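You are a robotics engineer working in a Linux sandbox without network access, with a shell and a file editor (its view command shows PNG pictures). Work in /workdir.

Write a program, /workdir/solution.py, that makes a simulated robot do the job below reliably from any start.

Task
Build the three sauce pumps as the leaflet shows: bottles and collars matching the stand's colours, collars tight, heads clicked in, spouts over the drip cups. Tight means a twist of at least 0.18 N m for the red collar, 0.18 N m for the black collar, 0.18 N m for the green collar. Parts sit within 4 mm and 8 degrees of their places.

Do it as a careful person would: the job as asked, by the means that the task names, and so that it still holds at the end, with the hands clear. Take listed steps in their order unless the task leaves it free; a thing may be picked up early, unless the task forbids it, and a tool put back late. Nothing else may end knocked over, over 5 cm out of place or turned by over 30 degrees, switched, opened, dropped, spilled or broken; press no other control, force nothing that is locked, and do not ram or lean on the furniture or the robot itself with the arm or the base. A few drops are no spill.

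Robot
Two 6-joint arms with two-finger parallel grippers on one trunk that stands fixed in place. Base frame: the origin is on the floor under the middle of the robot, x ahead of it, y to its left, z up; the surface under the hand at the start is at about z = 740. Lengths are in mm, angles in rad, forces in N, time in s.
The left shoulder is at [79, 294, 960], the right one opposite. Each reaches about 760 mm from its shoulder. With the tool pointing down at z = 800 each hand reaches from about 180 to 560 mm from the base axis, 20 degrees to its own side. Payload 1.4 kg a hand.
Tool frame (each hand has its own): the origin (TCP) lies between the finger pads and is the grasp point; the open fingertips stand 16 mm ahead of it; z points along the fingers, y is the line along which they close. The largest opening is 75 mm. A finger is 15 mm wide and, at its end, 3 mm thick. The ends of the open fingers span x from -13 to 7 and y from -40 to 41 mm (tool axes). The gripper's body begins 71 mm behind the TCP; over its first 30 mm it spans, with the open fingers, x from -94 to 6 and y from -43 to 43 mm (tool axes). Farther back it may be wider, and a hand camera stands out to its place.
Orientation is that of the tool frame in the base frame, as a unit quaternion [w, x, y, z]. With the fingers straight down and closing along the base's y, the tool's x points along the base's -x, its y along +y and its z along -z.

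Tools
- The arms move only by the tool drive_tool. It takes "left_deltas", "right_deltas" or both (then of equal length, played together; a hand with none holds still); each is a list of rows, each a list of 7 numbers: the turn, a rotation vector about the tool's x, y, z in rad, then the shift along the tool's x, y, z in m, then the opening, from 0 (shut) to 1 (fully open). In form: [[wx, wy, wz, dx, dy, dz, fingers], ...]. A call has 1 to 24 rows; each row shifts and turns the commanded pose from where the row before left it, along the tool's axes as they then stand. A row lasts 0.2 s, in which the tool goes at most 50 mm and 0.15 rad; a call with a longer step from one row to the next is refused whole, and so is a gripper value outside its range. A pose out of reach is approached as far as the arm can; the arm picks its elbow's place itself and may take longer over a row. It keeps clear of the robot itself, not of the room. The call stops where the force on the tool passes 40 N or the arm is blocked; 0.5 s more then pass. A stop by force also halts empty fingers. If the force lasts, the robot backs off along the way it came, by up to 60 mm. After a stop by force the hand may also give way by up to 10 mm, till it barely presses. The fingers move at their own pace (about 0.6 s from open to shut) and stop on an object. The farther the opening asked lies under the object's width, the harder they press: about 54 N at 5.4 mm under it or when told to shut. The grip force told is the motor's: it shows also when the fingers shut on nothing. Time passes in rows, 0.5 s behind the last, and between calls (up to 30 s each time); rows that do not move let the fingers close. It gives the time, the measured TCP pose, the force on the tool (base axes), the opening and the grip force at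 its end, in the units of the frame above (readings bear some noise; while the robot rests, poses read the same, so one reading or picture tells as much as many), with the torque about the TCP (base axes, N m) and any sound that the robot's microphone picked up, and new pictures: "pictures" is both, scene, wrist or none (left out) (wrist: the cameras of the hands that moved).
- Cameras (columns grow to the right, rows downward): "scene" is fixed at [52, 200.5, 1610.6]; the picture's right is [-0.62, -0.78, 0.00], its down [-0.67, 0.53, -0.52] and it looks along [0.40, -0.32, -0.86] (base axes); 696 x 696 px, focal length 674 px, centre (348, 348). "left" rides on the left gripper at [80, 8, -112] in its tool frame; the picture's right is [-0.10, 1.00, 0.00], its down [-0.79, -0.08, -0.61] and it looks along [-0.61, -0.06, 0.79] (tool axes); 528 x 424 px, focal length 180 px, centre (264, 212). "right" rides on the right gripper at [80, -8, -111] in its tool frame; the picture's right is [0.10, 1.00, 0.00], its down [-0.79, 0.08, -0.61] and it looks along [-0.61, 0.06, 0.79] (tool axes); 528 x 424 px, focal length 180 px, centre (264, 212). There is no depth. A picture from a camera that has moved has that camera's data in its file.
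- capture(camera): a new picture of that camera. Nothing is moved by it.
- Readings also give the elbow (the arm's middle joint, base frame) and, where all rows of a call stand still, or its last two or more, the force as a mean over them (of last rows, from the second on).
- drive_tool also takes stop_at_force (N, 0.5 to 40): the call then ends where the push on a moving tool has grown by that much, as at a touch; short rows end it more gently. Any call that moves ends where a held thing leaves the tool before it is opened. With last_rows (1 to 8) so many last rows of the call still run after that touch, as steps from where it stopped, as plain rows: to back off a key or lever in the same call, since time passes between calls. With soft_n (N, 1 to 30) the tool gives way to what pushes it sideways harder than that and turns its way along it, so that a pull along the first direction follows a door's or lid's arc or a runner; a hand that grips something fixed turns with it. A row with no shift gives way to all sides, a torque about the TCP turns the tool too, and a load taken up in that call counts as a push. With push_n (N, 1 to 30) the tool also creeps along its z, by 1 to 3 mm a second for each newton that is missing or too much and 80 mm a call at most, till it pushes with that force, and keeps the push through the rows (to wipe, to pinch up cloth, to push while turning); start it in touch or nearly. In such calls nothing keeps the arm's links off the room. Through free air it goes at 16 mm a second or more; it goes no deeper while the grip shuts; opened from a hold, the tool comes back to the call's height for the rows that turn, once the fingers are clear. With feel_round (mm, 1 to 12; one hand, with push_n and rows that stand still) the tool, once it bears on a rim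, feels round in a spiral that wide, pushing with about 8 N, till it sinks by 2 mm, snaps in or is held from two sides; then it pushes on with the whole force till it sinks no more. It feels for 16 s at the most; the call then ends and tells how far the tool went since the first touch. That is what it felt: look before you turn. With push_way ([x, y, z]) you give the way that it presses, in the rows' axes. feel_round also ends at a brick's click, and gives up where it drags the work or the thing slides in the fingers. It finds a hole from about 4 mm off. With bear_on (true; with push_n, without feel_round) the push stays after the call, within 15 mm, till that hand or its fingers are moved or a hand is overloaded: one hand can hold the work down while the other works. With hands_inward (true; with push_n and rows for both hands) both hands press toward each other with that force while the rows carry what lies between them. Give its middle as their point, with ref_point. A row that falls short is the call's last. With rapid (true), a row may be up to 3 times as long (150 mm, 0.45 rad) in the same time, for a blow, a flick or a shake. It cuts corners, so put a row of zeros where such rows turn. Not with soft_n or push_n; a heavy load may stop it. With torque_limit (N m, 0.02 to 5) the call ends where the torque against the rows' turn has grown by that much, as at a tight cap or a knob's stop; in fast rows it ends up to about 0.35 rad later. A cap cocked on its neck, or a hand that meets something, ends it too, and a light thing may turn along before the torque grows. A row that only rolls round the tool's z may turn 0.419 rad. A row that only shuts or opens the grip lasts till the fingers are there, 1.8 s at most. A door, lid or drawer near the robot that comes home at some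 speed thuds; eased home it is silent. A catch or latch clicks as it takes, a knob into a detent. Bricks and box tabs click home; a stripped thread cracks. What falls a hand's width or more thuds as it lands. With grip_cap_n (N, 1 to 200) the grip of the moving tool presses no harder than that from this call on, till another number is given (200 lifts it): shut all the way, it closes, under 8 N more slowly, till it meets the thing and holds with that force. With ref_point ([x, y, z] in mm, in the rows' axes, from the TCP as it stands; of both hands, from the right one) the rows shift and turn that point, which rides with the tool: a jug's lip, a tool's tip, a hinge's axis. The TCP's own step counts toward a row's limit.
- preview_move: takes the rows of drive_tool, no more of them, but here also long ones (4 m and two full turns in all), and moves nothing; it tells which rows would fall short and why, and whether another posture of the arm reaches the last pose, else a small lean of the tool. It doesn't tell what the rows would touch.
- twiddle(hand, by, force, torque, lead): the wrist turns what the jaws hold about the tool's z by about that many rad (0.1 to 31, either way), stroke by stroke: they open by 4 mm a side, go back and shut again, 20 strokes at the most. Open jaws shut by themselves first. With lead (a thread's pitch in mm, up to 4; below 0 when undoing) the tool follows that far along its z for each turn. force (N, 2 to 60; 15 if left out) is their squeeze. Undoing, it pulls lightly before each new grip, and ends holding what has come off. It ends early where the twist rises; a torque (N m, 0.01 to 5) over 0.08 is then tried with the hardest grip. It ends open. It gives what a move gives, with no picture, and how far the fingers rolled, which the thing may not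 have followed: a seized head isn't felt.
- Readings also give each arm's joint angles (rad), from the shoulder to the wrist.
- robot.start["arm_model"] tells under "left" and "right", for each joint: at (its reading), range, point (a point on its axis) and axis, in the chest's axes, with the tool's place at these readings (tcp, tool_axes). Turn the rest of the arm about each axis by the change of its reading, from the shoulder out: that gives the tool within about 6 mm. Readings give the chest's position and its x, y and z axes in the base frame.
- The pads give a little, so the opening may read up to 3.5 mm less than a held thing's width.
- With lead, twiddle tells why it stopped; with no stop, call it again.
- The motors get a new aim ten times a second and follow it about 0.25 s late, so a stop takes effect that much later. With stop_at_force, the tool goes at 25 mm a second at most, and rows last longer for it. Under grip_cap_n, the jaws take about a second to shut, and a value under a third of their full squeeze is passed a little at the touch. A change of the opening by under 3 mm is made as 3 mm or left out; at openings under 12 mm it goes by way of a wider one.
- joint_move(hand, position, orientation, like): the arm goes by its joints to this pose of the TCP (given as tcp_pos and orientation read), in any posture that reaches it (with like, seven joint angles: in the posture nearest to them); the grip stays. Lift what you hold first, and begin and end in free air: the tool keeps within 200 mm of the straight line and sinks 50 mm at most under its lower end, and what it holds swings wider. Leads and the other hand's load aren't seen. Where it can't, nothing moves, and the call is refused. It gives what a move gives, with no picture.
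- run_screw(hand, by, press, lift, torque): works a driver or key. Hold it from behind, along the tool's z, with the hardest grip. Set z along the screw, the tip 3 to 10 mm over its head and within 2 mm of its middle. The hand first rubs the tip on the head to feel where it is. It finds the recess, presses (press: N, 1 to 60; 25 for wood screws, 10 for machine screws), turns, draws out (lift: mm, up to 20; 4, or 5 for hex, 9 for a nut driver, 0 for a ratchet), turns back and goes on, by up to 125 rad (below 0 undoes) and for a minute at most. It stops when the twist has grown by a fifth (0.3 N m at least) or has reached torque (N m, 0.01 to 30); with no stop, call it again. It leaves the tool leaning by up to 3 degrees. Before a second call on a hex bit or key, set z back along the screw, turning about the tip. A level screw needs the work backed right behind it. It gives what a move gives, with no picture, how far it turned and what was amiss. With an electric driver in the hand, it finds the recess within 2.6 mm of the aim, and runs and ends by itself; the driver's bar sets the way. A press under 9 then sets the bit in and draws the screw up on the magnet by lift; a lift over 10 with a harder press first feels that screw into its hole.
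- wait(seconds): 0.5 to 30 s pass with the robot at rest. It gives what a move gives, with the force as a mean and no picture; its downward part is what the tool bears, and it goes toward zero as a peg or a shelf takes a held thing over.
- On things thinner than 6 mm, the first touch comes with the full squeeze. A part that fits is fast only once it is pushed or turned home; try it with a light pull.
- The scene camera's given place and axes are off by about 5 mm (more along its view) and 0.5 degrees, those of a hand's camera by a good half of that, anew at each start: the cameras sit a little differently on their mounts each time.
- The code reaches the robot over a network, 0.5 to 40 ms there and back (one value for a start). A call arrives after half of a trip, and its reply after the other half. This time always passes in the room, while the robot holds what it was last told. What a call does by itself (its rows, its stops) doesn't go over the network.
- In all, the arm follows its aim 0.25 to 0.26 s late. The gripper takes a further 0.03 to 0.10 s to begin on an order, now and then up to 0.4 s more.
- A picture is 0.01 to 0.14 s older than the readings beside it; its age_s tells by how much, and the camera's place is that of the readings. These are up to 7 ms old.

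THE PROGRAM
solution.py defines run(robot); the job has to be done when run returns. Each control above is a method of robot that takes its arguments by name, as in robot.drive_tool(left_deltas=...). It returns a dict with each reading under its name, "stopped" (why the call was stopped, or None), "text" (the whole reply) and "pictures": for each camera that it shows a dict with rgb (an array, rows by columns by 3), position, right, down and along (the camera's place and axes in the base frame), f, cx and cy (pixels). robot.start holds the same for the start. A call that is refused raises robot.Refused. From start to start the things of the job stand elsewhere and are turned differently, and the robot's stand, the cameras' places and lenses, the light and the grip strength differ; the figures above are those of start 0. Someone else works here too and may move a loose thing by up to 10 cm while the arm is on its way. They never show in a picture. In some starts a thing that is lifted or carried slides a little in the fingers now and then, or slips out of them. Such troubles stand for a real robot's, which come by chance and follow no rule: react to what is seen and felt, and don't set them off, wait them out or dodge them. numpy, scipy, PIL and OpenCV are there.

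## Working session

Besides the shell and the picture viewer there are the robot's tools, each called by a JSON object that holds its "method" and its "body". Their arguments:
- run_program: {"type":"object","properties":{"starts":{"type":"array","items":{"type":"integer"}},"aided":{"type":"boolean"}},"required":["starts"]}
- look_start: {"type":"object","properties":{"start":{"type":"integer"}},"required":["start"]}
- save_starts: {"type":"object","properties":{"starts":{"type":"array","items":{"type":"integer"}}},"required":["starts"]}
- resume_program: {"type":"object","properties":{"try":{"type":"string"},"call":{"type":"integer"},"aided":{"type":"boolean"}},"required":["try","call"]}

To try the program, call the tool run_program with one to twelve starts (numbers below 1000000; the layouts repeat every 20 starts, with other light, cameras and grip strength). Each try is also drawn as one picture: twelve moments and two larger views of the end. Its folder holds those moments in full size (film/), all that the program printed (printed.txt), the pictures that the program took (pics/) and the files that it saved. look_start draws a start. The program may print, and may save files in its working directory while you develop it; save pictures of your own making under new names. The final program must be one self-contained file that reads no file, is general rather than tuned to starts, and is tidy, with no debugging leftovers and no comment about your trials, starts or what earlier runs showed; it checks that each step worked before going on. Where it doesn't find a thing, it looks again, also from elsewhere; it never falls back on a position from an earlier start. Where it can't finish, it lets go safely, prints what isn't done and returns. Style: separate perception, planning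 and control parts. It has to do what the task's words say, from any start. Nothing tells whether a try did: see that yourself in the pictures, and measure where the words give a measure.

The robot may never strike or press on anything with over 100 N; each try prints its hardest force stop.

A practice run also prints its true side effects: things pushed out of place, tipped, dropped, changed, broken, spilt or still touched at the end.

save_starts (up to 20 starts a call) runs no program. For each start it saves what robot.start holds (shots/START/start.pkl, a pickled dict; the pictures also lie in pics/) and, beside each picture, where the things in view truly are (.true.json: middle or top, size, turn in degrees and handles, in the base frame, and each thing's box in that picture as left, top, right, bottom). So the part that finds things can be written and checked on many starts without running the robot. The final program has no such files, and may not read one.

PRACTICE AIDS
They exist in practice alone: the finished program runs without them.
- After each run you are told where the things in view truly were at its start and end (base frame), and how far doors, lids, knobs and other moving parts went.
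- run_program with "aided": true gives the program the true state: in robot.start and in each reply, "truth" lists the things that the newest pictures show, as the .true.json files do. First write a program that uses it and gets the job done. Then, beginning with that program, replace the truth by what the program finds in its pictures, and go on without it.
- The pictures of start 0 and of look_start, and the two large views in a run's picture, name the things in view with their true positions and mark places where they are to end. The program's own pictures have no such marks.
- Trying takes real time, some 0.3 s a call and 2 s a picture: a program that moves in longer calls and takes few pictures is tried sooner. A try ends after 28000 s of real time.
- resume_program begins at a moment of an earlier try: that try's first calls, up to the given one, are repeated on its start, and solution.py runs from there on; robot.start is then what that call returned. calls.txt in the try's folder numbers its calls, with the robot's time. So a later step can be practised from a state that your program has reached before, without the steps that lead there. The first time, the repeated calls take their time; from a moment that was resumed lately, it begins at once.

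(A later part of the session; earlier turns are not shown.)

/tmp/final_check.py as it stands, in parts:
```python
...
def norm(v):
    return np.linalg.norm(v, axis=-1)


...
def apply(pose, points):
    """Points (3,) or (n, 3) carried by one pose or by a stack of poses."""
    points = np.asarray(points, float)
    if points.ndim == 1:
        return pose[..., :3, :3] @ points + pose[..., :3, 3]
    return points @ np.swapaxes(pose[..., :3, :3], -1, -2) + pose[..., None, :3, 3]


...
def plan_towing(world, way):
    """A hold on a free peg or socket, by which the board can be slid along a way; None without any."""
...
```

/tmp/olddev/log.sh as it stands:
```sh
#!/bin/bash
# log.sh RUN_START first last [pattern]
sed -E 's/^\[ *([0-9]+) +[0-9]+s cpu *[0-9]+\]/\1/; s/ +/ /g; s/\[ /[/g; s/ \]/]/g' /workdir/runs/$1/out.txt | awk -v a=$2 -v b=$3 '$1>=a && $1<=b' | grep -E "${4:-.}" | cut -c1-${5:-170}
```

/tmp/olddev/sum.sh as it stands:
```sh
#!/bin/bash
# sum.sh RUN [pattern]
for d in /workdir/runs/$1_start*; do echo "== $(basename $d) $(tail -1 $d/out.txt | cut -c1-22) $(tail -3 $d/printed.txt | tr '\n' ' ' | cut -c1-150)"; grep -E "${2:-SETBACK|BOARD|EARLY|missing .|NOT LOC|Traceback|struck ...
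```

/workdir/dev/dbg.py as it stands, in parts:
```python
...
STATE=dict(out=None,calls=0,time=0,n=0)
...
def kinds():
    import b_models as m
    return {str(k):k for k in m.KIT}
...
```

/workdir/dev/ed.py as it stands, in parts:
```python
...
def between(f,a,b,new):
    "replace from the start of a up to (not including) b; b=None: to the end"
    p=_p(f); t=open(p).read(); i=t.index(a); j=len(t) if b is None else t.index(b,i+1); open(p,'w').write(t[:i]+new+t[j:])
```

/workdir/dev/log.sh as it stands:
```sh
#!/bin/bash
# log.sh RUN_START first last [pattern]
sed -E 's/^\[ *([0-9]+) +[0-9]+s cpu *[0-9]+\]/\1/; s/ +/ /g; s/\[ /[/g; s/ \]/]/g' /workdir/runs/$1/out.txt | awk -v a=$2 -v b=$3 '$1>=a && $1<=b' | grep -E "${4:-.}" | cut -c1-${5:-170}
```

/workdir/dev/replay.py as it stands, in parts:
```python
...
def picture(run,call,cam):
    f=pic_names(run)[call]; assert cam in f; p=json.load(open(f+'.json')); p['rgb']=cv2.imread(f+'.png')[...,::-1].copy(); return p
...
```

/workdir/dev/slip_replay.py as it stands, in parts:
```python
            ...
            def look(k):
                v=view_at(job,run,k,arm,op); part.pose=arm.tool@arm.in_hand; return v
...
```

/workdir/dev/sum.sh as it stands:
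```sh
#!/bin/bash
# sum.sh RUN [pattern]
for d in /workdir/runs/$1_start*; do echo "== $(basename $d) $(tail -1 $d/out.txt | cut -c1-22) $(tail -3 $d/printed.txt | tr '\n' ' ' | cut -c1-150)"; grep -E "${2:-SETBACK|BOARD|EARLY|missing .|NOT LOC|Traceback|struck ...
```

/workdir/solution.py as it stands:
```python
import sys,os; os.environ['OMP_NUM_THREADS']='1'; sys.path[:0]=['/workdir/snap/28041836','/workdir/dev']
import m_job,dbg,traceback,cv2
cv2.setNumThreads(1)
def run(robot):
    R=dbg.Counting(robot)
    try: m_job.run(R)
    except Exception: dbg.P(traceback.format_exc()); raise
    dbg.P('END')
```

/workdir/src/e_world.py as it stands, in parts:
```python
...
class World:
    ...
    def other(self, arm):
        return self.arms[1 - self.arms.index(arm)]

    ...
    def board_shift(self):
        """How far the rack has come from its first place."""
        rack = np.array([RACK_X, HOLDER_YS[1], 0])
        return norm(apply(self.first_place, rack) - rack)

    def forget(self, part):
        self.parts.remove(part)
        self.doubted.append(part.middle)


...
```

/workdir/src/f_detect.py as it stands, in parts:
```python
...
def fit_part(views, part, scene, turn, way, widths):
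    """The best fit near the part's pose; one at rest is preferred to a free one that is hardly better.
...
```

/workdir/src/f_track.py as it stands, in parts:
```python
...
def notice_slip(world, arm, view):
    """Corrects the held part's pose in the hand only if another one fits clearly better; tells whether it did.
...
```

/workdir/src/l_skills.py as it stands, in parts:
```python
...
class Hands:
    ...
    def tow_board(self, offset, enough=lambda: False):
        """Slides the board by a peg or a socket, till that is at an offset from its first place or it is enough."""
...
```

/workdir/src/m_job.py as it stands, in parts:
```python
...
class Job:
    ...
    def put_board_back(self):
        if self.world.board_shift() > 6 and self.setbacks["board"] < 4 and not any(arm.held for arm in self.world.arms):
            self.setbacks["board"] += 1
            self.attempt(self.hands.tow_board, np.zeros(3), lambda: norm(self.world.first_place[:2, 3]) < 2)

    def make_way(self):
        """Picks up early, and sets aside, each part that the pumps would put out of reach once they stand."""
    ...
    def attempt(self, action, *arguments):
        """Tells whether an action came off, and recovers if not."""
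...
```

```bash
cd /workdir; dev/e <<'E'
sub('f_track','''    fit = fit_part(views, part, scene, turn, way, (3, 1.5, 1, 0.7))
    for pose in rivals:''','''    fit = fit_part(views, part, scene, turn, way, (3, 1.5, 1, 0.7))
    unmoved = fit_part(views, part, scene, 0.5 * DEG, 1, (1.5, 1, 0.7))
    fit = unmoved if unmoved.support > fit.support + 0.02 else fit
    for pose in rivals:''')
sub('l_skills','''        if fit.count > 10 and fit.support < arm.clarity * (0.43 if sought else 0.6 if part.kind is SPRING else 0.75):''','''        pale = part.kind is SPRING or part.kind is TUBE and part.pose[2, 2] > 0.9
        if fit.count > 10 and fit.support < arm.clarity * (0.43 if sought else 0.6 if pale else 0.75):''')
E
dev/sum.sh 049 'SETBACK|BOARD MOVED.*XX|towed' 130 | grep -v 'no tube is'
```

```text
== 049_start180 [ 969  1170s cpu 133]  All three pumps are built. 
740 towed [ 0. 0. 4.64 31.83 7.35 0. ]
807 towed [ 0. 0. 0.28 -0.32 2.12 0. ]
== 049_start181 [ 929  1201s cpu 154]  All three pumps are built. 
== 049_start182 [1048  1296s cpu 143]  All three pumps are built. 
383 SETBACK the tube does not go in None
529 SETBACK the black collar is not where it was [-122.86 303.67 8.29]
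== 049_start183 [1573  1992s cpu 271]  All three pumps are built. 
219 towed [ 0. -0. 5.72 39.34 7.16 0. ]
302 SETBACK the drip cup does not sit right [-11.36 0.39 19.63]
568 towed [ 0. -0. 9.29 62.05 18.21 0. ]
572 SETBACK the tube is not where it was [ 269.88 -260.82 8.81]
1081 SETBACK the spring does not go in None
1173 towed [ 0. -0. 10.77 70.83 23.27 0. ]
1275 towed [ 0. -0. 0.87 -2.18 2.99 0. ]
1350 SETBACK the head is not clicked in with its spout over the cup None
1371 SETBACK the head is not clicked in with its spout over the cup None
1377 SETBACK the head is not where it was [ -39.41 -394.21 -0.25]
1441 SETBACK the head is not clicked in with its spout over the cup None
== 049_start185 [1085  1372s cpu 179]  All three pumps are built. 
407 SETBACK the green collar is not where it was [-13.06 325.79 8.55]
961 SETBACK the head does not go in None
== 049_start188 [1122  1494s cpu 238]  All three pumps are built. 
381 SETBACK the tube is not where it was [171.3 -2.04 1.82]
964 SETBACK the head does not go in None
== 049_start189 [1211  1517s cpu 219]  All three pumps are built. 
251 SETBACK the green bottle does not go in None
258 SETBACK the green bottle is not where it was [-119.47 15.9 51.7 ]
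483 SETBACK the tube has left the hand [-89.24 303.04 54.34]
647 SETBACK the black collar is not where it was [-127.78 227.13 8.22]
1092 SETBACK the head does not go in None
483 drive_tool {} |  stopped in row 4 (right hand): the held thing left the tool; the commanded pose is now the measured one
== 049_start190 [ 925  1252s cpu 189]  All three pumps are built. 
== 049_start192 [1100  1376s cpu 150]  All three pumps are built. 
168 SETBACK the drip cup does not sit right [-11.6 79.5 19.74]
979 SETBACK the fingers have missed the head [-178.22 -208.05 16.08]
1002 SETBACK the way to the head is blocked [-142.98 -216.3 3.62]
== 049_start193 [1008  1309s cpu 172]  All three pumps are built. 
412 SETBACK the green collar is not where it was [-26.27 338.75 9.07]
778 SETBACK the spring is not where it was [ 7.96 -399.33 8.07]
== 049_start197 [1240  2217s cpu 504]  Not done: the collar of the green pump. Not done: the spring of the green pump. Not done: the head of the green pump. 
628 SETBACK the tube is not where it was [-277.57 423.73 1.54]
1133 SETBACK the head is not clicked in with its spout over the cup None
== 049_start199 [ 958  1228s cpu 171]  All three pumps are built. 
159 SETBACK the green bottle is not where it was [199.12 264.47 45.69]
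```

```bash
cd /workdir; cat src/i_plans.py src/j_control.py
```

```text
from h_grasps import *

# ======================================================================================================================
# Planning: where parts go in the pumps, and the strokes that turn them there
# ======================================================================================================================


def spout_headings(world, head, colour):
    """Headings from which the spout can be swung over its cup without meeting another pump."""
    others = [part for part in world.parts if part.station not in (None, colour)]
    headings = [SPOUT_HEADING]
    for way in (1, -1):
        for angle in SPOUT_HEADING + way * np.arange(1, 14) * 10 * DEG:
            pose = upright(world.spot("head", colour, FITTINGS["head"].seat), angle)
            if clearances(apply(pose, head.skin), others, 10).min() < 8:
                break
            headings.append(angle)
    return np.array(headings)


def berths_in_pump(world, part, colour):
    name = part.kind.name
    fitting = FITTINGS[name]
    headings = spout_headings(world, part, colour) if part.kind is HEAD else [SPOUT_HEADING]
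    return [Berth(upright(world.spot(name, colour, fitting.seat + drop), angle),
                  lift=max(fitting.mouth + 12 - fitting.seat - drop, 25), guided=True,
                  cost=2.4 * (drop - fitting.drops[0]) / (fitting.drops[-1] + 1) + 0.4 * abs(angle - SPOUT_HEADING))
            for drop in fitting.drops for angle in headings]


def plumb(pose, point):
    """The pose stood upright about a point in its own frame."""
    return turned(pose, rot_between(pose[:3, 2], EZ), apply(pose, point))


def tool_over(arm, tip, target):
    """The tool's pose at which the held part stands plumb with its tip at the target."""
    pose = plumb(arm.held.pose, tip)
    if arm.held.kind.turns == 4:
        pose = turned(pose, rot(-wrap(heading(pose[:3, 0]), np.pi / 2) * EZ), apply(pose, tip))
    return shift(target - apply(pose, tip)) @ pose @ inverse(arm.in_hand)


def plan_sighting(world, arm, sample_view, stack, mouth):
    """A pose beside the mouth from which the hand's camera sees the most of it past the held part; None without any."""
    tools = np.array([tool_over(arm, np.zeros(3), point) for point in circle_points(mouth + 12 * EZ, EZ, 28, 8)[0]])
    q, room = arm.model.solve(tools)
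    free = (room > 0.02) & (Space.of(world, arm).clearance(q, 8) > 5)

    def shown(tool):
        view = copy.copy(sample_view)
        view.pose = tool @ arm.mount
        return len(Edges(view, stack[:1], stack + [Body(arm.held.shape, tool @ arm.in_hand)]))

    return max(tools[free], key=shown, default=None)


class Hunch:
    """Where a mouth may truly lie from where it seems to be. It is least sure along the line of sight."""

    STEP = 0.2

    def __init__(self, sight, play):
        self.sight, self.play = unit(sight), play
        self.along, aside = np.mgrid[-30:31, -30:31] * self.STEP
        self.offsets = np.stack([aside, self.along, 0 * aside], -1) @ axes_from(EZ, sight).T
        self.odds = (1 + ((self.along / 1.3) ** 2 + (aside / 0.5) ** 2) / 3) ** -2.5
        self.drifts = []

    def aim(self):
        """The offset to start from, given that the tip drifts aside as it is lowered."""
        chance = ndimage.gaussian_filter(self.odds, np.hypot(0.4, self.play / 2) / self.STEP, mode="constant")
        return self.offsets.reshape(-1, 3)[chance.argmax()] - sum(self.drifts) / (len(self.drifts) + 0.8)

    def rule_out(self, start, offset):
        """Takes in that the tip, lowered from one offset from the mouth, has met the rim at another."""
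        self.drifts.append((offset - start) * (1, 1, 0))
        self.odds *= 0.1 + 0.9 * ramp(norm((self.offsets - offset)[..., :2]), self.play - 0.3, self.play + 0.5)

    def feel_depth(self, offset):
        """Takes in the height at which the tip seems to be while it lies on the rim."""
        along = offset[2] * norm(self.sight[:2]) / min(self.sight[2], -0.1)
        P('  depth says', along)  #dbg
        self.odds *= (1 + ((self.along - along) * self.sight[2] / 0.55) ** 2 / 3) ** -1.5


@dataclass
class Stroke:
    """A grip about a seated part's axis, given for an axis through the origin, and the angle that it can swing by."""
    arm: ArmState
    grip: np.ndarray
    hand_way: np.ndarray
    opening: float
    angle: float


def plan_towing(world, way):
    """A hold on a free peg or socket, by which the board can be slid along a way; None without any."""
    bodies, options = world.bodies(), []
    pins = [(np.array([x, y, z]), width) for x, z, width in ((SOCKET_X, 17, 18.4), (PEG_X, 10, 8.6)) for y in HOLDER_YS]
    for arm, (pin, width) in itertools.product(world.arms, pins):
        if clearances(pin[None], world.loose(), 20)[0] > 15:
            azimuths, tilts = np.mgrid[-180:180:15, 0:21:10].reshape(2, -1) * DEG
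            tools = tool_pose(pin, azimuths, tilts) @ shift((-PAD_X, 0, -10))
            costs = sum(posture_cost(arm, shift(offset) @ tools)[0] for offset in (0 * EZ, 50 * EZ, way))
            costs += sum(crowding(hand_clearances(shift(rise * EZ) @ tools, width + 12, bodies, ridges_of(bodies)))
                         for rise in (0, 20, 50))
            costs += tilts + 2 * np.abs(np.cross(tools[:, :3, 1], unit(way))[:, 2]) + 8 / width + abs(pin[1] + 255) / 200
            tool = tools[costs.argmin()]
            options.append((costs.min(), Hold(arm, None, tool, None, width, pin, tool[:3, 1], 50 * EZ, None, width + 12)))
    cost, hold = min(options, key=lambda option: option[0], default=(NO_WAY, None))
    return hold if cost < NO_WAY else None


def plan_stroke(world, part, centre, width, wanted):
    """The grip at the centre that turns a part best by the wanted angle about the vertical; None without any."""
    step, opening, options = 5 * DEG, width + 2 * FINGER_ROOM, []
    bodies = world.bodies([part])
    ridges = ridges_of(bodies)
    for arm, tilt, depth in itertools.product(world.arms, np.arange(0, 71, 10) * DEG, (6, 10)):
        azimuths = heading(centre - arm.root) + np.copysign(step, wanted) * np.arange(-26, 27)
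        grips = tool_pose(np.zeros(3), azimuths, tilt) @ shift((-PAD_X, 0, -depth))
        tools = shift(centre) @ grips
        cost, q = posture_cost(arm, tools)
        usable = np.flatnonzero(cost < NO_WAY)
        if not len(usable):
            continue
        room = hand_clearances(tools[usable], opening, bodies, ridges)
        cost[usable] += crowding(room - 1) + crowding(link_clearances(arm, q[usable], bodies, 15) - 6)
        for first in np.flatnonzero(cost < NO_WAY):
            worst = np.maximum.accumulate(cost[first:first + 1 + int(min(abs(wanted), 2.6) / step + 0.99)])
            angles = np.minimum(step * np.arange(len(worst)), abs(wanted))
            total = worst + 0.5 * np.maximum((abs(wanted) + 0.01) / (angles + 0.01), 1 + 2 * (angles < abs(wanted)))
            options.append((total.min() + 0.5 * tilt + 6 * max(tilt - 45 * DEG, 0) + 0.03 * depth, arm, grips[first], angles[total.argmin()]))
    for cost, arm, grip, angle in sorted(options, key=lambda option: option[0]):
        if cost >= NO_WAY:
            break
        for way in 50 * unit([EZ - grip[:3, 2], EZ, -grip[:3, 2]]):
            tools = shift(centre + np.linspace(0, 1, 7)[:, None] * way) @ grip
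            shut = part.distance(hand_points(tools[:1], width + 2)[0], 3).min()
            room = hand_clearances(tools, opening, bodies + [part], ridges_of(bodies + [part])).min()
            if shut > 0 and room > 1.6 and posture_cost(arm, tools)[0].max() < NO_WAY:
                return Stroke(arm, grip, way, opening, np.copysign(angle, wanted))
    return None
from i_plans import *

# ======================================================================================================================
# Control
# ======================================================================================================================

LIGHT_PUSH, SINK_PER_ROW = 3.0, 1.9


class Setback(Exception):
    """A step did not come off; the job looks again, about the place if one is given, and tries anew."""

    def __init__(self, reason, place=None):
        super().__init__(reason)
        self.place = place


def reading_pose(reply, name):
    w, x, y, z = reply[f"{name}_orientation"]
    return frame(Rotation.from_quat([x, y, z, w]).as_matrix(), reply[f"{name}_tcp_pos"])


class Controller:
    """Drives the arms to poses on the board and keeps the world's record of them up to date."""

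    def __init__(self, robot, world):
        self.robot, self.world = robot, world
        self.fingers = {arm: min(1.0, robot.start[f"{arm.name}_opening"] / MAX_OPENING) for arm in world.arms}
        self.reply = self._note(robot.start)
        for arm in world.arms:
            arm.mount = inverse(reading_pose(robot.start, arm.name)) @ picture_pose(robot.start["pictures"][arm.name])

    def _note(self, reply):
        for arm in self.world.arms:
            arm.q = arm.chain.sharpen(np.delete(reply[f"{arm.name}_joint angles"], 2), reply[f"{arm.name}_tcp_pos"])
            arm.opening = reply[f"{arm.name}_opening"]
            if arm.held:
                arm.held.pose = arm.tool @ arm.in_hand
        return reply

    def picture(self, camera):
        return self.robot.capture(camera=camera)["pictures"][camera]

    def force(self, arm):
        return np.array(self.reply.get(f"{arm.name}_mean force") or self.reply[f"{arm.name}_wrist_force"])

    def twist(self, arm):
        return self.reply[f"{arm.name}_wrist_torque"][2]

    def _listen(self, arm):
        """A head that the hand works on snaps as it goes home, and pops as it comes out again."""
        sounds = re.findall(r"snap|click|pop", self.reply["text"].partition("heard")[2])
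        heads = [part for part in self.world.parts if part.kind is HEAD and part.station]
        if sounds and heads:
            min(heads, key=lambda head: norm(head.pose[:3, 3] - arm.tool[:3, 3])).fast = sounds[-1] != "pop"

    @staticmethod
    def check_reach(arm, steps):
        """Refuses rows that would stretch the arm out, since it cannot be steered there."""
        poses = itertools.accumulate(frame(rot(steps[:, :3]), steps[:, 3:]), np.matmul, initial=arm.chain.forward(arm.q))
        bend = arm.chain.inverse(np.array(list(poses)))[0][:, 2] - ELBOW_SET
        if bend.min() < min(bend[0] - 0.02, LEAST_BEND - 0.06):
            raise Setback("out of reach")

    def drive(self, arm, steps, **options):
        """Plays rows of turn and shift, in rad and mm."""
        self.check_reach(arm, np.asarray(steps))
        rows = [[*map(float, step[:3]), *map(float, step[3:] / 1000), self.fingers[arm]] for step in np.asarray(steps)]
        for first in range(0, len(rows), 24):
            try:
                reply = self.robot.drive_tool(**{f"{arm.name}_deltas": rows[first:first + 24]}, **options)
            except self.robot.Refused as refusal:
                raise Setback(str(refusal)) from refusal
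            self.reply = self._note(reply)
            self._listen(arm)
            self._check_hold(arm)
            if reply["stopped"]:
                raise Setback(reply["stopped"], arm.tool[:3, 3])
            if "would meet" in reply["text"]:
                raise Setback("the robot is in its own way")

    def _check_hold(self, arm):
        part = arm.held
        if part and arm.opening < 2.5:
            self.world.parts.remove(part)
            arm.held = None
            raise Setback(f"the {part.kind} has left the hand", part.middle)
        if part and arm.opening < arm.held_width - 4:
            arm.held_width = arm.opening
            raise Setback(f"the {part.kind} has shifted in the hand")

    def rest(self, arm, rows=2, **options):
        self.drive(arm, np.zeros((rows, 6)), **options)

    def set_fingers(self, arm, width, **options):
        self.fingers[arm] = float(np.clip(width / MAX_OPENING, 0, 1))
        self.rest(arm, 1, **options)

    def shut(self, arm, force):
        self.set_fingers(arm, 0, grip_cap_n=force)
        self.rest(arm)

    def release(self, arm, width):
        arm.held = None
        self.set_fingers(arm, width)
        self.rest(arm)

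    @staticmethod
    def steps_along(arm, postures, pace, gentle=True):
        """Rows that lead through closely spaced postures at a pace in mm a row, starting and ending gently."""
        poses = arm.chain.forward(postures)
        small = pose_step(poses[:-1], poses[1:])
        length = np.r_[0, np.cumsum(np.maximum(norm(small[:, 3:]), min(pace, 40) / 0.12 * norm(small[:, :3])))] + 1e-9
        marks = [0.0]
        while marks[-1] < length[-1]:
            room = min(marks[-1], length[-1] - marks[-1])
            marks.append(marks[-1] + (min(pace, 8 + 0.7 * room) if gentle else pace))
        marks = np.array(marks) * length[-1] / marks[-1]
        poses = arm.chain.forward(np.stack([np.interp(marks, length, column) for column in postures.T], -1))
        local = inverse(poses[:-1]) @ poses[1:]
        return np.c_[rotvec(local[:, :3, :3]), local[:, :3, 3]]

    def follow(self, arm, path, pace):
        """Goes through free air along straight ways between postures."""
        fine = np.vstack([np.linspace(a, b, 40) for a, b in zip([arm.q, *path[1:]], path[1:])])
        self.drive(arm, self.steps_along(arm, fine, pace))
        if joint_way(arm.q, path[-1]) > 14:
            self.drive(arm, self.steps_along(arm, np.linspace(arm.q, path[-1], 10), pace))

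    def go(self, arm, posture):
        """Takes the arm to a posture by a free way, with the other arm out of it."""
        if posture is not HOME:
            self.park(self.world.other(arm))
        legs = plan_path(Space.of(self.world, arm), posture)
        if not legs:
            raise Setback("no free way")
        for path, pace in legs:
            self.follow(arm, path, pace)

    def park(self, arm):
        if joint_way(arm.q, HOME) > 60:
            self.go(arm, HOME)

    def glide(self, arm, goal, pace=15.0, **options):
        """Moves the tool straight to a pose."""
        if arm.model.solve(goal)[1] < -0.03:
            raise Setback("out of reach")
        start, end = arm.chain.forward(np.array([arm.q, arm.readings_for(goal)]))
        postures = arm.chain.inverse(blend(start, end, np.linspace(0, 1, 12)))[0]
        self.drive(arm, self.steps_along(arm, postures, pace, pace > 8), **options)

    def settle(self, arm, goal, tolerance=1.0, tries=3):
        """Glides to a pose in free air, and on till the readings agree with it."""
        for _ in range(tries):
            way, turn = gap_between(arm.tool, goal)
            if way < tolerance and turn < tolerance * 0.6 * DEG:
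                return
            self.glide(arm, goal)

    @staticmethod
    def downward(arm, force):
        """The options of a call that pushes straight down."""
        return {"push_n": force, "push_way": [float(v) for v in -arm.tool[2, :3]]}

    def press(self, arm, force, rows):
        self.rest(arm, rows, **self.downward(arm, force))

    def sink(self, arm, distance):
        """Lowers the tool with a light push till it has gone that far or is held up; gives how far it went."""
        start, gone = arm.tool[2, 3], 0.0
        while gone < distance - 1.5:
            rows = int(np.clip((distance - gone) / SINK_PER_ROW + 0.5, 2, 12))
            self.press(arm, LIGHT_PUSH, rows)
            before, gone = gone, start - arm.tool[2, 3]
            P('  sink', rows, gone - before, self.force(arm))  #dbg
            if gone - before < 0.4 * SINK_PER_ROW * rows:
                break
        return gone

    def swing(self, arm, centre, angle, rise=0.0):
        """Turns the tool about the vertical through a point, and lets it rise or sink meanwhile."""
        shares = np.linspace(0, 1, int(abs(angle) / 0.1) + 3)[1:]
        poses = [shift(t * rise * EZ) @ turned(arm.tool, rot(t * angle * EZ), centre) for t in shares]
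        self.drive(arm, self.steps_along(arm, np.array([arm.q, *map(arm.readings_for, poses)]), 40, False))
```

```bash
cd /workdir; dev/log.sh 049_start192 955 1030 'TASK|PLAN|refit|truth|room|shut|at grip|SETB|found|rival|slip' 190; echo; dev/log.sh 049_start189 200 252 'TASK|PLAN|refit|truth|shut|SETB|slip|ENTERED|rim|in hand|miss' 190
```

```text
959 shut 26.6 28.0 42.2
969 TASK head green place
969 PLAN take head [-145.73 -214.64 4.56] 7.14 r(-181,-203,15 w28 tilt23) r(53,-91,168 w28 tilt75)
973 refit head [-0.83 0.15 0.74 0.77 -0.18 -0.6] 91 0.83
973 truth | true-est [-0.05 -0.18 1.04] tilt 92 (est 92) yaw -140.0 age 0
973 room 2.46 1.61
976 refit head [0.34 0.13 0.27 1.34 -0.1 -0.09] 44 0.85
976 at grip [0.52 0.52 0.2 1.04 1.27 -2.3] [-3.6 1.3 12.1]
979 shut 33.5 28.0 40.0
979 SETBACK the fingers have missed the head [-178.22 -208.05 16.08]
995 found head [-144.99 -216.15 4.53] up -0.06 [19.79 7.64] 411 | true-est [0.99 0.15 0.47] tilt 92 (est 93) yaw -138.0 age 0
995 TASK head green place
995 PLAN take head [-144.99 -216.15 4.53] 9.36 r(-181,-206,15 w28 tilt24) r(53,-91,168 w28 tilt75)
999 refit head [-0.8 0.08 0.29 0.82 -0.28 -0.4] 98 0.81
999 truth | true-est [0.17 0.43 0.88] tilt 92 (est 93) yaw -138.0 age 0
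999 room 2.21 1.54
1002 refit head [0.35 -0.48 -0.05 1.19 0.13 -0.51] 44 0.83
1002 at grip [0.49 -0.21 -0.41 1.33 -0.67 -3.06] [-7.8 2.6 19.9]
1002 SETBACK the way to the head is blocked [-142.98 -216.3 3.62]
1016 refit head [-0. 0.85 0.31 -1.72 0.18 0.67] 357 0.81
1016 TASK head green place
1016 PLAN take head [-144.7 -216.13 4.29] 10.72 r(-178,-202,26 w18 tilt16) r(-116,229,37 w18 tilt6) r(-122,226,25 w28 tilt26) r(54,-91,168 w28 tilt75)
1020 refit head [-1.18 1.84 -0.43 0.37 0.4 0.22] 140 0.82
1020 truth | true-est [0.33 -1.27 0.5] tilt 92 (est 90) yaw -138.0 age 0
1020 room 6.0 6.0
1023 refit head [-1.15 1.02 -0.19 0.35 0.44 -0.09] 82 0.66
1023 at grip [-1.16 0.99 -0.38 1.46 0.9 0.66] [-2.7 1.5 1.7]
1026 shut 17.6 17.5 42.9
1029 slip? 56 0.78 54 0.82 0.26
1029 PLAN leave head [-144.98 -213.48 47.6] 8.31 r(-116,228,37 w19 tilt6) r(-122,226,25 w28 tilt26) r(54,-91,168 w28 tilt75)

200 ENTERED 1.55 of 36.3 from [-1.03 -3.88 0.76] | true-est [-6.78 6.85 2.73] tilt 0 (est 1) yaw -86.0 age 1
201 on rim at [-1.7 0.75 -0.21]
201 slip? 64 0.35 67 0.53 4.54
204 miss [0.4 1.64 -3.84] [0.11 -0.26]
206 miss [-1.06 2.39 -1.05] [0.28 -0.48]
208 miss [-0.86 0.82 0.02] [0.09 -0.25]
210 miss [-1.43 0.58 -0.24] [0.12 -0.29]
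211 ENTERED 0.98 of 36.3 from [0.87 -6.51 3.26] | true-est [-7.68 9.06 5.17] tilt 0 (est 1) yaw -87.0 age 1
212 on rim at [1.77 0.26 0.24]
212 slip? 65 0.32 65 0.47 5.35
215 miss [-1.98 -0.93 -3.7] [0.08 -0.03]
217 miss [-1.66 -0.63 1.7] [0.37 -0.06]
219 miss [-2.57 1.17 -2.86] [0.44 -0.29]
221 miss [-0.62 -0.81 1.59] [0.15 -0.]
223 ENTERED 1.16 of 36.3 from [0.75 -6.88 5.09] | true-est [-6.86 9.6 6.35] tilt 1 (est 2) yaw -87.0 age 2
224 on rim at [0.44 0.28 0.08]
224 slip? 66 0.32 68 0.5 6.41
227 miss [-0.64 -0.01 -3.8] [0.14 -0.1]
228 ENTERED 1.54 of 36.3 from [0.35 -8.61 -0.3] | true-est [-5.69 8.26 1.72] tilt 1 (est 1) yaw -87.0 age 1
229 on rim at [0.26 -4.59 -0.25]
229 slip? 55 0.41 68 0.46 5.57
232 miss [-3.05 2.65 -1.93] [0.48 -0.65]
234 miss [-1.22 0.73 -1.86] [0.31 -0.31]
236 miss [-0.79 0.59 -2.13] [0.24 -0.16]
237 ENTERED 2.05 of 36.3 from [0.31 -2.56 1.37] | true-est [-6.57 8.49 4.23] tilt 2 (est 1) yaw -87.0 age 1
238 on rim at [0.31 2.45 -1.05]
238 slip? 64 0.33 70 0.54 6.82
238 in hand green bottle [-0.1 3.64 0.47 0.3 0.09 0.24]
238 in hand green bottle [0.15 0.08 0.28 0.02 -0.12 -0.]
240 PLAN leave green bottle [52.02 -75.76 114.56] 1.21 l(-115,22,102 w32 tilt54)
242 slip? 70 0.46 70 0.5 1.22
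251 refit green bottle [0.03 0.06 5.94 3.7 1.97 -0.33] 137 0.55
251 SETBACK the green bottle does not go in None
252 TASK bottle green place
252 PLAN take green bottle [-119.47 15.9 51.7] 0.0 r(-120,16,71 w55 tilt0) r(55,-79,78 w55 tilt0)
```

```bash
cd /workdir; dev/log.sh 049_start182 320 383 'TASK|PLAN|refit|truth|shut|SETB|slip|ENTERED|rim|in hand|depth' 170; for x in "185 895 961" "188 900 964" "189 1025 1092"; do set -- $x; echo == $1; dev/log.sh 049_start$1 $2 $3 'PLAN|shut|SETB|ENTERED|rim|in hand|depth' 150; done
```

```text
324 ENTERED 17.92 of 93.0 from [-0.73 -0.16 4.43] | true-est [8.05 -8.43 24.69] tilt 13 (est 0) yaw 27.0 age 3
327 on rim at [0.37 7.61 -31.86]
327 slip? 69 0.41 60 0.56 19.79
333 ENTERED 15.71 of 93.0 from [-0.28 -4.51 2.84] | true-est [9.58 -10.26 20.48] tilt 13 (est 0) yaw 27.0 age 1
336 on rim at [0.21 6.54 -31.71]
336 slip? 71 0.43 71 0.47 0.34
344 ENTERED 13.4 of 93.0 from [-1.09 -7.42 1.64] | true-est [9.25 -6.31 17.17] tilt 13 (est 0) yaw 27.0 age 1
347 on rim at [0.05 4.18 -28.83]
347 slip? 71 0.42 63 0.57 20.49
353 ENTERED 13.81 of 93.0 from [-0.28 -8.98 4.05] | true-est [8.75 -7.36 19.59] tilt 13 (est 0) yaw 27.0 age 1
356 on rim at [-4.39 1.9 -28.25]
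356 slip? 68 0.41 65 0.63 25.94
360 ENTERED 13.5 of 93.0 from [0.49 -8.53 3.96] | true-est [9.82 -7.96 19.27] tilt 13 (est 0) yaw 27.0 age 1
363 on rim at [0.26 1.26 -26.97]
363 slip? 74 0.45 65 0.6 23.57
368 ENTERED 2.52 of 93.0 from [1.42 -11.28 2.91] | true-est [6.44 -7.6 7.31] tilt 13 (est 1) yaw 27.0 age 2
369 on rim at [1.69 -8.59 -4.43]
369 slip? 77 0.35 75 0.52 23.55
371 PLAN leave tube [42.51 -74.64 189.41] 0.15 r(-116,53,26 w20 tilt29)
373 slip? 85 0.4 84 0.82 27.09
373 in hand tube [-0.41 -13.72 0.35 -1.76 0.54 -1.15]
373 in hand tube [0.02 0.01 -0.01 -0.02 0.03 -0.01]
373 PLAN leave tube [-126.82 107.7 28.2] 0.32 r(-127,58,24 w20 tilt42)
375 slip? 86 0.74 85 0.77 0.04
383 refit tube [-0.02 -0.36 -2.74 -5.3 -1.04 0.17] 179 0.88
383 SETBACK the tube does not go in None
== 185
896 in hand head [0.98 8.19 -0.77 -0.08 -0.37 -0.02]
896 in hand head [0.36 0.03 -0.05 -0.09 0.02 -0.06]
896 PLAN leave head [-118.96 -181.68 38.94] 2.35 r(48,-9,157 w28 tilt84)
905 ENTERED 1.7 of 22.9 from [0.07 -0.28 6.95] | true-est [3.83 2.62 12.22] tilt 6 (est 3) yaw -166.0 age 2
906 on rim at [1.03 2.04 -1.44]
910 ENTERED 2.03 of 22.9 from [-0.59 -1.04 -0.67] | true-est [4.11 3.64 4.87] tilt 5 (est 0) yaw -166.0 age 1
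911 on rim at [0.06 -0.37 -1.19]
922 ENTERED 1.69 of 22.9 from [0.12 0.19 4.12] | true-est [3.37 1.67 9.34] tilt 5 (est 3) yaw -166.0 age 2
923 on rim at [1.24 2.91 -1.24]
934 ENTERED 1.64 of 22.9 from [0.43 -0.64 4.83] | true-est [4.19 2.8 10.21] tilt 5 (est 3) yaw -166.0 age 2
935 on rim at [1.32 1.65 -1.14]
943 ENTERED 1.63 of 22.9 from [-0.63 -0.99 2.83] | true-est [5.1 2.91 7.96] tilt 5 (est 2) yaw -166.0 age 1
944 on rim at [0.75 0.58 -1.11]
948 ENTERED 1.99 of 22.9 from [-0.93 -1.04 1.69] | true-est [5.36 3.52 6.99] tilt 5 (est 1) yaw -166.0 age 1
949 on rim at [-0.55 -0.15 -1.33]
951 PLAN leave head [42.5 27.65 190.13] 0.36 r(-100,243,25 w28 tilt24)
961 SETBACK the head does not go in None
== 188
900 ENTERED 0.11 of 22.9 from [0.07 -0.28 4.45] | true-est [-130.13 -134.59 -162.35] tilt 90 (est 1) yaw 84.0 age 1
901 on rim at [-0.44 0.46 -0.58]
911 ENTERED 0.09 of 22.9 from [0.81 -1.12 4.] | true-est [-130.74 -133.26 -162.26] tilt 90 (est 1) yaw 84.0 age 1
912 on rim at [0.73 -0.48 -0.54]
916 ENTERED 0.18 of 22.9 from [-0.08 -1.56 1.77] | true-est [-130.04 -132.72 -161.98] tilt 90 (est 1) yaw 84.0 age 1
917 on rim at [-0.49 -0.78 -0.5]
923 ENTERED 0.76 of 22.9 from [0.27 0.86 3.7] | true-est [-131.08 -134.65 -161.74] tilt 90 (est 1) yaw 84.0 age 1
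924 on rim at [0.37 1.37 -1.12]
934 ENTERED 0.08 of 22.9 from [0.71 -2.48 3.75] | true-est [-129.23 -132.56 -162.19] tilt 90 (est 1) yaw 84.0 age 1
935 on rim at [0.05 -1.55 -0.44]
943 ENTERED 0.44 of 22.9 from [0.39 -0.18 3.39] | true-est [-130.28 -134.37 -162.16] tilt 90 (est 2) yaw 84.0 age 1
944 on rim at [-0.26 0.27 -0.93]
946 PLAN leave head [31.17 96.49 189.24] 2.32 r(-26,289,23 w27 tilt50)
964 SETBACK the head does not go in None
== 189
1033 ENTERED -0.62 of 22.9 from [-0.39 0.78 4.49] | true-est [-4.09 -2.47 4.58] tilt 16 (est 2) yaw -122.0 age 1
1034 on rim at [0.41 3.44 1.79]
1044 ENTERED 10.92 of 22.9 from [0.05 -1.73 2.56] | true-est [-2.31 -3.1 13.94] tilt 16 (est 1) yaw -122.0 age 1
1046 on rim at [-1.56 1.3 -10.35]
1056 ENTERED -1.12 of 22.9 from [0.49 -1.33 2.93] | true-est [-4.88 -1.67 2.22] tilt 16 (est 2) yaw -123.0 age 1
1057 on rim at [2.48 0.8 1.77]
1061 ENTERED 11.34 of 22.9 from [0.01 -1.88 1.17] | true-est [-1.89 -0.78 12.23] tilt 16 (est 0) yaw -122.0 age 1
1063 on rim at [-2.28 0.27 -11.4]
1073 ENTERED -0.98 of 22.9 from [-0.02 -2.11 3.48] | true-est [-2.77 -0.85 3.04] tilt 16 (est 2) yaw -122.0 age 1
1074 on rim at [0.34 0.82 1.59]
1078 ENTERED 0.2 of 22.9 from [0.07 -2.43 1.1] | true-est [-3.05 -0.38 2.33] tilt 17 (est 1) yaw -122.0 age 1
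1079 on rim at [0.82 -0.87 1.68]
1081 PLAN leave head [30.09 12. 191.9] 0.77 r(-117,290,24 w28 tilt17)
1092 SETBACK the head does not go in None
```

```bash
cd /workdir; cat dev/dbg.py; df -h /workdir | tail -1; du -sh runs; for r in runs/04[6-9]_start*; do grep -h towed $r/out.txt | tail -1 | sed "s|^|$(basename $r) |; s/  */ /g"; done
```

```text
"debug helpers for runs"
import pickle,time,os,sys,json
import numpy as np, cv2
np.set_printoptions(precision=1,suppress=True,linewidth=220)
STATE=dict(out=None,calls=0,time=0,n=0)
def P(*a):
    if STATE['out'] is None: STATE['out']=open('out.txt','a')
    print(f"[{STATE['calls']:4d} {STATE['time']:5.0f}s cpu{time.process_time():4.0f}]",*[round(float(x),2) if isinstance(x,(float,np.floating)) else x for x in a],file=STATE['out'],flush=True)
class Counting:
    def __init__(s,robot): s._r=robot; s.last=robot.start; s.truths=[(0,robot.start['truth'])] if robot.start.get('truth') else []; STATE['robot']=s
    def __getattr__(s,k):
        v=getattr(s._r,k)
        if not callable(v) or k=='Refused': return v
        def f(**kw):
            STATE['calls']+=1; r=v(**kw); STATE['time']=r.get('time',STATE['time'])
            if k=='capture' and r.get('truth'): s.truths=s.truths[-25:]+[(STATE['calls'],r['truth'])]
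            if k!='capture':
                s.last=r
                with open('replies.txt','a') as o: print(STATE['calls'],k,{a:b for a,b in kw.items() if 'deltas' not in a},'|',' '.join(l for l in r['text'].split('\n') if not l.startswith(('left_','right_','chest','time'))),file=o)
            return r
        return f
def snap(view,bodies,scene,tag,centre=None,half=70,sc=4):
    from dv import draw,around
    os.makedirs('dbg',exist_ok=True); STATE['n']+=1
    box=around(view,centre,half) if centre is not None else None
    im=draw(view,bodies,scene,sc=sc if box else 1.2,box=box,gamma=.75,r=14)
    cv2.putText(im,f"{STATE['calls']} {tag}",(4,16),0,.5,(255,255,0),1,cv2.LINE_AA)
    cv2.imwrite(f"dbg/{STATE['calls']:04d}_{STATE['n']:03d}_{tag.replace(' ','_')}.jpg",im[...,::-1])
D6=np.repeat([57.3,1],3)
def start_number():
    import re; m=re.search(r'start(\d+)',os.getcwd()); return int(m.group(1)) if m else 0
def describe(h):
    t=h.tool; return f"{h.arm.name[0]}({t[0,3]:.0f},{t[1,3]:.0f},{t[2,3]:.0f} w{h.width:.0f} tilt{np.degrees(np.arccos(np.clip(-t[2,2],-1,1))):.0f})"
def tell_truth(p):
    R=STATE.get('robot')
    if R is None or not R.truths: return ''
    from dv import board0
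    B=board0(start_number()); T=[(c,t) for c,L in R.truths for t in L if p.kind.name.split()[-1] in t['name'] and p.kind.colour in t['name']]
    last=[x for x in T if x[0]==R.truths[-1][0] and np.linalg.norm(x[1]['centre']-B-p.middle)<25]
    c,t=min(last or T[::-1],key=lambda x:np.linalg.norm(x[1]['centre']-B-p.middle),default=(0,None))
    return '' if t is None else f"| true-est {np.array(t['centre'])-B-p.middle} tilt {t['tilt']} (est {np.degrees(np.arccos(np.clip(p.pose[2,2],-1,1))):.0f}) yaw {t.get('yaw')} age {STATE['calls']-c}"
def kinds():
    import b_models as m
    return {str(k):k for k in m.KIT}
def checkpoint(job,task):
    import b_models as m
    K=kinds()
    class Pk(pickle.Pickler):
        def persistent_id(s,o):
            if isinstance(o,m.Kind): return ('k',str(o))
            if isinstance(o,m.Shape):
                for n,k in K.items():
                    if k.shape is o: return ('s',n)
                for n,k in enumerate([*m.GRIPPER.fingers,m.GRIPPER.palm,m.GRIPPER.camera]):
                    if k is o: return ('g',n)
            if isinstance(o,Counting): return ('r','')
    job.control.reply={k:v for k,v in job.control.reply.items() if k!='pictures'}
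    os.makedirs('cp',exist_ok=True)
    import gzip
    with gzip.open(f"cp/{STATE['calls']}.pkl",'wb',compresslevel=1) as f: Pk(f).dump((job,STATE['calls']))
def restore(path,R=None):
    import b_models as m, gzip
    K=kinds()
    class U(pickle.Unpickler):
        def persistent_load(s,i): return R if i[0]=='r' else K[i[1]] if i[0]=='k' else K[i[1]].shape if i[0]=='s' else [*m.GRIPPER.fingers,m.GRIPPER.palm,m.GRIPPER.camera][i[1]]
    job,STATE['calls']=U(gzip.open(path,'rb')).load(); return job
/dev/vda        252G   23G   59G  28% /
20G	runs
046_start120 [ 945 1146s cpu 126] towed [-0. 0. 0.74 -1.3 2.76 0. ]
046_start123 [1309 1734s cpu 221] towed [-0. 0. 0.41 -3.61 2.05 -0. ]
046_start127 [ 913 1152s cpu 121] towed [-0. -0. 0.09 -0.8 2.01 0. ]
046_start137 [1204 1810s cpu 312] towed [ 0. -0. 0.63 -1.39 3.63 0. ]
047_start140 [ 968 1148s cpu 119] towed [ 0. 0. 0.66 -1.69 3. -0. ]
047_start143 [1212 1440s cpu 186] towed [-0. 0. -0. -3.68 3.74 -0. ]
047_start146 [1036 1331s cpu 190] towed [-0. 0. 0.28 -0.57 4.57 -0. ]
047_start154 [ 844 1032s cpu 108] towed [-0. 0. 0.48 -0.7 3.87 -0. ]
047_start155 [1264 1693s cpu 208] towed [ 0. 0. 0.84 -3.64 3.52 0. ]
047_start157 [ 929 1198s cpu 162] towed [-0. -0. 0.43 -2.87 4.08 0. ]
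048_start160 [ 837 1045s cpu 107] towed [-0. 0. 0.26 -0.84 2.33 -0. ]
048_start163 [1059 1322s cpu 180] towed [ 0. 0. 0.86 -2.44 2.11 -0. ]
048_start166 [1017 1384s cpu 251] towed [ 0. 0. 0.42 -0.55 2.02 -0. ]
048_start167 [ 798 1006s cpu 120] towed [ 0. 0. 0.07 -0.9 1.43 0. ]
048_start168 [1042 1262s cpu 148] towed [ 0. -0. 0.31 -1.71 2.05 0. ]
048_start174 [ 900 1102s cpu 111] towed [ 0. -0. 0.61 -1.05 2.21 0. ]
048_start175 [ 812 1041s cpu 99] towed [ 0. -0. 0.2 -1.17 1.31 0. ]
048_start177 [1164 1861s cpu 392] towed [ 0. -0. 0.57 -3.37 2.71 -0. ]
049_start180 [ 807 988s cpu 103] towed [ 0. 0. 0.28 -0.32 2.12 0. ]
049_start183 [1275 1629s cpu 221] towed [ 0. -0. 0.87 -2.18 2.99 0. ]
```

```bash
cd /workdir; dev/log.sh 049_start183 1235 1276 'tow|BOARD|eased' 150
```

```text
1241 tow [119.17 20.36 -0.] [-0.56 0.03 3.38]
1243 tow [119.17 20.36 -0.] [-10.2 -0.1 3.4]
1245 tow [119.17 20.36 -0.] [-14. 0.1 0.5]
1247 BOARD MOVED [-0. 0. 0.51 3.59 -0.27 -0.] 0.37 0.76
1247 tow [113.51 19.97 -0.] [-13.6 -0.5 -2.3]
1249 BOARD MOVED [-0. 0. 0.94 6.71 1.36 -0.] 0.22 0.74
1249 tow [102.93 17.54 -0.] [-12.9 -3.8 -2.]
1251 BOARD MOVED [-0. 0. 1.3 9.39 3.53 -0.] 0.12 0.73
1251 tow [88.06 12.85 -0.] [-16.8 -2.8 -7.6]
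1253 BOARD MOVED [-0. 0. 0.9 6.8 1.3 -0.] 0.21 0.75
1253 tow [77.42 10.92 -0.] [-13.7 -3. -4.9]
1255 BOARD MOVED [-0. 0. 1.5 11.92 2.69 -0.] 0.12 0.72
1255 tow [59.05 7.64 -0.] [-10.7 -3.7 -6.]
1257 BOARD MOVED [-0. 0. 0.86 6.76 1.29 -0.] 0.22 0.76
1257 tow [48.57 6.19 -0.] [-13.4 -3.5 -5.9]
1259 BOARD MOVED [-0. 0. 1.12 8.58 1.8 -0.] 0.18 0.76
1259 tow [35.07 4.43 -0.] [-13.7 -2.7 -7.5]
1261 BOARD MOVED [-0. 0. 1.05 8.01 1.77 0.] 0.19 0.76
1261 tow [22.43 2.93 -0.] [-12.9 -4.1 -8.4]
1263 BOARD MOVED [-0. 0. 0.86 6.55 0.45 0.] 0.25 0.76
1263 tow [12.11 2.86 -0.] [-15.3 -2.1 -8.7]
1265 BOARD MOVED [-0. 0. 0.68 5.3 1.09 0.] 0.27 0.76
1265 tow [3.8 2.17 -0.] [-12.1 -3.8 -8.7]
1267 tow [3.8 2.17 -0.] [-13.4 -4. -9.2]
1269 BOARD MOVED [-0. 0. 0.19 1.28 -0.12 0.] 0.69 0.77
1269 tow [1.7 2.42 -0.] [-13.3 -5.4 -8.7]
1270 eased [1.33 -3.32 -5.5]
1275 towed [0. -0. 0.87 -2.18 2.99 0.]
```

```bash
cd /workdir; grep -n "board_shift\|first_place" src/*.py | grep -v "^src/l_skills"; dev/e <<'E'
sub('b_models','''PEG_X, PEG_TOP, SOCKET_X, SOCKET_TOP, RACK_X, RACK_TOP = 35.4, 12.3, -39.6, 25.2, 125.0, 99.5
''','''PEG_X, PEG_TOP, SOCKET_X, SOCKET_TOP, RACK_X, RACK_TOP = 35.4, 12.3, -39.6, 25.2, 125.0, 99.5
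STAND_MIDDLE, HOLDERS_MIDDLE, RACK_MIDDLE = np.array([(30, 0, 0), (0, HOLDER_YS[1], 0), (RACK_X, HOLDER_YS[1], 0)])
''')
between('e_world','    def board_shift(self):','    def forget(','''    def board_shift(self, point=RACK_MIDDLE):
        """How far a point of the board has come from its first place."""
        return norm(apply(self.first_place, point) - point)

''')
between('l_skills','    def tow_board(','        if hold is None:','''    def tow_board(self, offset, enough=lambda: False, lead=None):
        """Slides the board by a peg or a socket, till that is at an offset from its first place or it is enough.

        lead is another point of the board that is to get there instead.
        """
        control, world = self.control, self.world

        def way_left(pin):
            point = pin if lead is None else lead
            return apply(world.first_place, point + offset) - point

        hold = plan_towing(world, way_left(HOLDERS_MIDDLE))
''')
sub('l_skills','''            if way @ ahead < 2 or enough():''','''            if way @ ahead < 1.2 or enough():''')
sub('l_skills','''step = min(0.5 * way @ ahead, TOWING_STEP) * ahead''','''step = np.clip(0.5 * way @ ahead, 1.5, TOWING_STEP) * ahead''')
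between('m_job','    def put_board_back(self):','    def make_way(','''    def put_board_back(self):
        """One pull undoes the one that drew the board near, and a short one more sets the stand exactly."""
        def stand_is_back():
            return self.world.board_shift(STAND_MIDDLE) < 1.2

        for lead, point, tolerance in ((None, RACK_MIDDLE, 10), (STAND_MIDDLE, STAND_MIDDLE, 2.2)):
            hands_free = not any(arm.held for arm in self.world.arms)
            if self.world.board_shift(point) > tolerance and self.setbacks["board"] < 6 and hands_free:
                self.setbacks["board"] += 1
                self.attempt(self.hands.tow_board, np.zeros(3), stand_is_back, lead)

''')
sub('l_skills','''        return not notice_slip(self.world, arm, self.lookout.look(arm))
''','''        view = self.lookout.look(arm)
        sample_held(self, arm, view)  #dbg
        return not notice_slip(self.world, arm, view)
''')
sub('l_skills','''            if not notice_slip(world, arm, view):
                hunch''','''            sample_held(self, arm, view, 'rim')  #dbg
            if not notice_slip(world, arm, view):
                hunch''')
sub('e_world','describe, checkpoint  #dbg','describe, checkpoint, sample_held  #dbg')
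E
cat >> dev/dbg.py <<'E'
def dump(obj,path):
    import b_models as m, gzip
    K=kinds()
    class Pk(pickle.Pickler):
        def persistent_id(s,o):
            if isinstance(o,m.Kind): return ('k',str(o))
            if isinstance(o,m.Shape):
                for n,k in K.items():
                    if k.shape is o: return ('s',n)
                for n,k in enumerate([*m.GRIPPER.fingers,m.GRIPPER.palm,m.GRIPPER.camera]):
                    if k is o: return ('g',n)
    with gzip.open(path,'wb',compresslevel=1) as f: Pk(f).dump((obj,0))
def sample_held(hands,arm,view,tag='bring'):
    import e_world
    W=hands.world; other=W.other(arm)
    pics=[hands.control.picture('scene'),hands.control.picture(other.name)]
    R=STATE['robot']; os.makedirs('held',exist_ok=True)
    truth=[t for c,L in R.truths[-3:] for t in L]
    dump((W,arm,view,[{k:v for k,v in p.items()} for p in pics],truth,tag),f"held/{STATE['calls']}.pkl")
E
grep -h "TASK" runs/049_start183/out.txt | sed -n 20,26p;  dev/log.sh 049_start183 1170 1240 'TASK|PLAN|towed'
```

```text
src/e_world.py:12:    first_place is the pose at which the board lay at the start.
src/e_world.py:19:        self.scene_pose, self.first_place = None, np.eye(4)
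src/e_world.py:53:    def board_shift(self):
src/e_world.py:56:        return norm(apply(self.first_place, rack) - rack)
src/e_world.py:125:    world.first_place = back @ world.first_place
src/k_looking.py:129:        low, high = WORK_LOW - STRAY, WORK_HIGH + STRAY + self.world.board_shift() * EX
src/m_job.py:75:            if self.world.board_shift() < self.farthest_tow - 20:
src/m_job.py:92:        if self.world.board_shift() > 6 and self.setbacks["board"] < 4 and not any(arm.held for arm in self.world.arms):
src/m_job.py:94:            self.attempt(self.hands.tow_board, np.zeros(3), lambda: norm(self.world.first_place[:2, 3]) < 2)
[1082  1418s cpu 189] TASK spring black place
[1153  1481s cpu 194] TASK spring green place
[1275  1629s cpu 221] TASK head red place
[1334  1700s cpu 231] TASK head red fasten
[1351  1720s cpu 233] TASK head red fasten
[1372  1739s cpu 236] TASK head black place
[1392  1782s cpu 243] TASK head black place
1173 towed [0. -0. 10.77 70.83 23.27 0.]
1173 PLAN take spring [292.07 -185.1 7.91] 7.55 r(289,-186,19 w14 tilt50) r(53,-78,156 w14 tilt50)
1188 PLAN leave spring [286.13 -185.25 27.39] 6.99 r(-109,-16,26 w14 tilt50) r(-108,-16,38 w14 tilt20) r(56,-82,160 w14 tilt20)
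1201 PLAN take spring [-107.77 -18.16 18.39] 1.96 r(-109,-16,39 w14 tilt20) r(56,-82,160 w14 tilt20)
1215 PLAN leave spring [-108.76 -19.88 60.98] 2.08 r(56,-81,163 w14 tilt21)
```

```bash
cd /workdir; python dev/mk.py resume 049_start183 1275 "put_board_back()"
```

```text
(no output)
```

{"method": "resume_program", "body": {"try": "049_start183", "call": 1275, "aided": true}}

```text
start 183: the program ran to its end; ended at 1664 s after 52 calls; force stops 0; side effects: none; picture: runs/050_start183/film.png
truly, at the start (base frame, mm): red bottle middle [625.0, 155.0, 802.0], turned 170.0 degrees; pump tube middle [446.0, -323.0, 762.0], turned -45.0 degrees; spring middle [460.0, -86.0, 768.0], turned 123.0 degrees; drip cup middle [358.0, -3.0, 750.0], turned 156.0 degrees; black bottle middle [742.0, 306.0, 792.0], turned 162.0 degrees; pump tube middle [726.0, -140.0, 751.0], turned -167.0 degrees; spring middle [718.0, -286.0, 758.0], turned 101.0 degrees; drip cup middle [397.0, 79.0, 760.0], turned -151.0 degrees; green bottle middle [476.0, 309.0, 802.0], turned -175.0 degrees; pump tube middle [700.0, -349.0, 758.0], turned -147.0 degrees; spring middle [415.0, -408.0, 758.0], turned -30.0 degrees; drip cup middle [539.0, 123.0, 760.0], turned -171.0 degrees; red collar middle [366.0, 175.0, 754.0], turned 61.0 degrees; pump head middle [397.0, -146.0, 757.0], turned -124.0 degrees; black collar middle [581.0, 237.0, 758.0], turned 144.0 degrees; pump head middle [467.0, -241.0, 760.0], turned -121.0 degrees
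truly, at the end (base frame, mm): red bottle middle [596.0, 40.0, 810.0], turned 178.0 degrees; pump tube middle [596.0, 40.0, 828.0], turned 80.0 degrees; spring middle [597.0, 40.0, 882.0], turned 12.0 degrees; drip cup middle [527.0, -119.0, 768.0], turned -120.0 degrees; black bottle middle [594.0, -40.0, 810.0], turned 89.0 degrees; pump tube middle [594.0, -41.0, 828.0], turned -132.0 degrees; spring middle [593.0, -121.0, 882.0], turned -143.0 degrees; drip cup middle [529.0, -38.0, 768.0], turned -51.0 degrees; green bottle middle [593.0, -120.0, 810.0], turned 177.0 degrees; pump tube middle [592.0, -120.0, 828.0], turned 124.0 degrees; spring middle [594.0, -41.0, 882.0], turned -77.0 degrees; drip cup middle [531.0, 42.0, 768.0], turned 179.0 degrees; red collar middle [596.0, 40.0, 858.0], turned 16.0 degrees; pump head middle [422.0, -195.0, 760.0], turned -102.0 degrees; black collar middle [594.0, -40.0, 858.0], turned -98.0 degrees; pump head middle [462.0, -238.0, 760.0], turned -122.0 degrees
```

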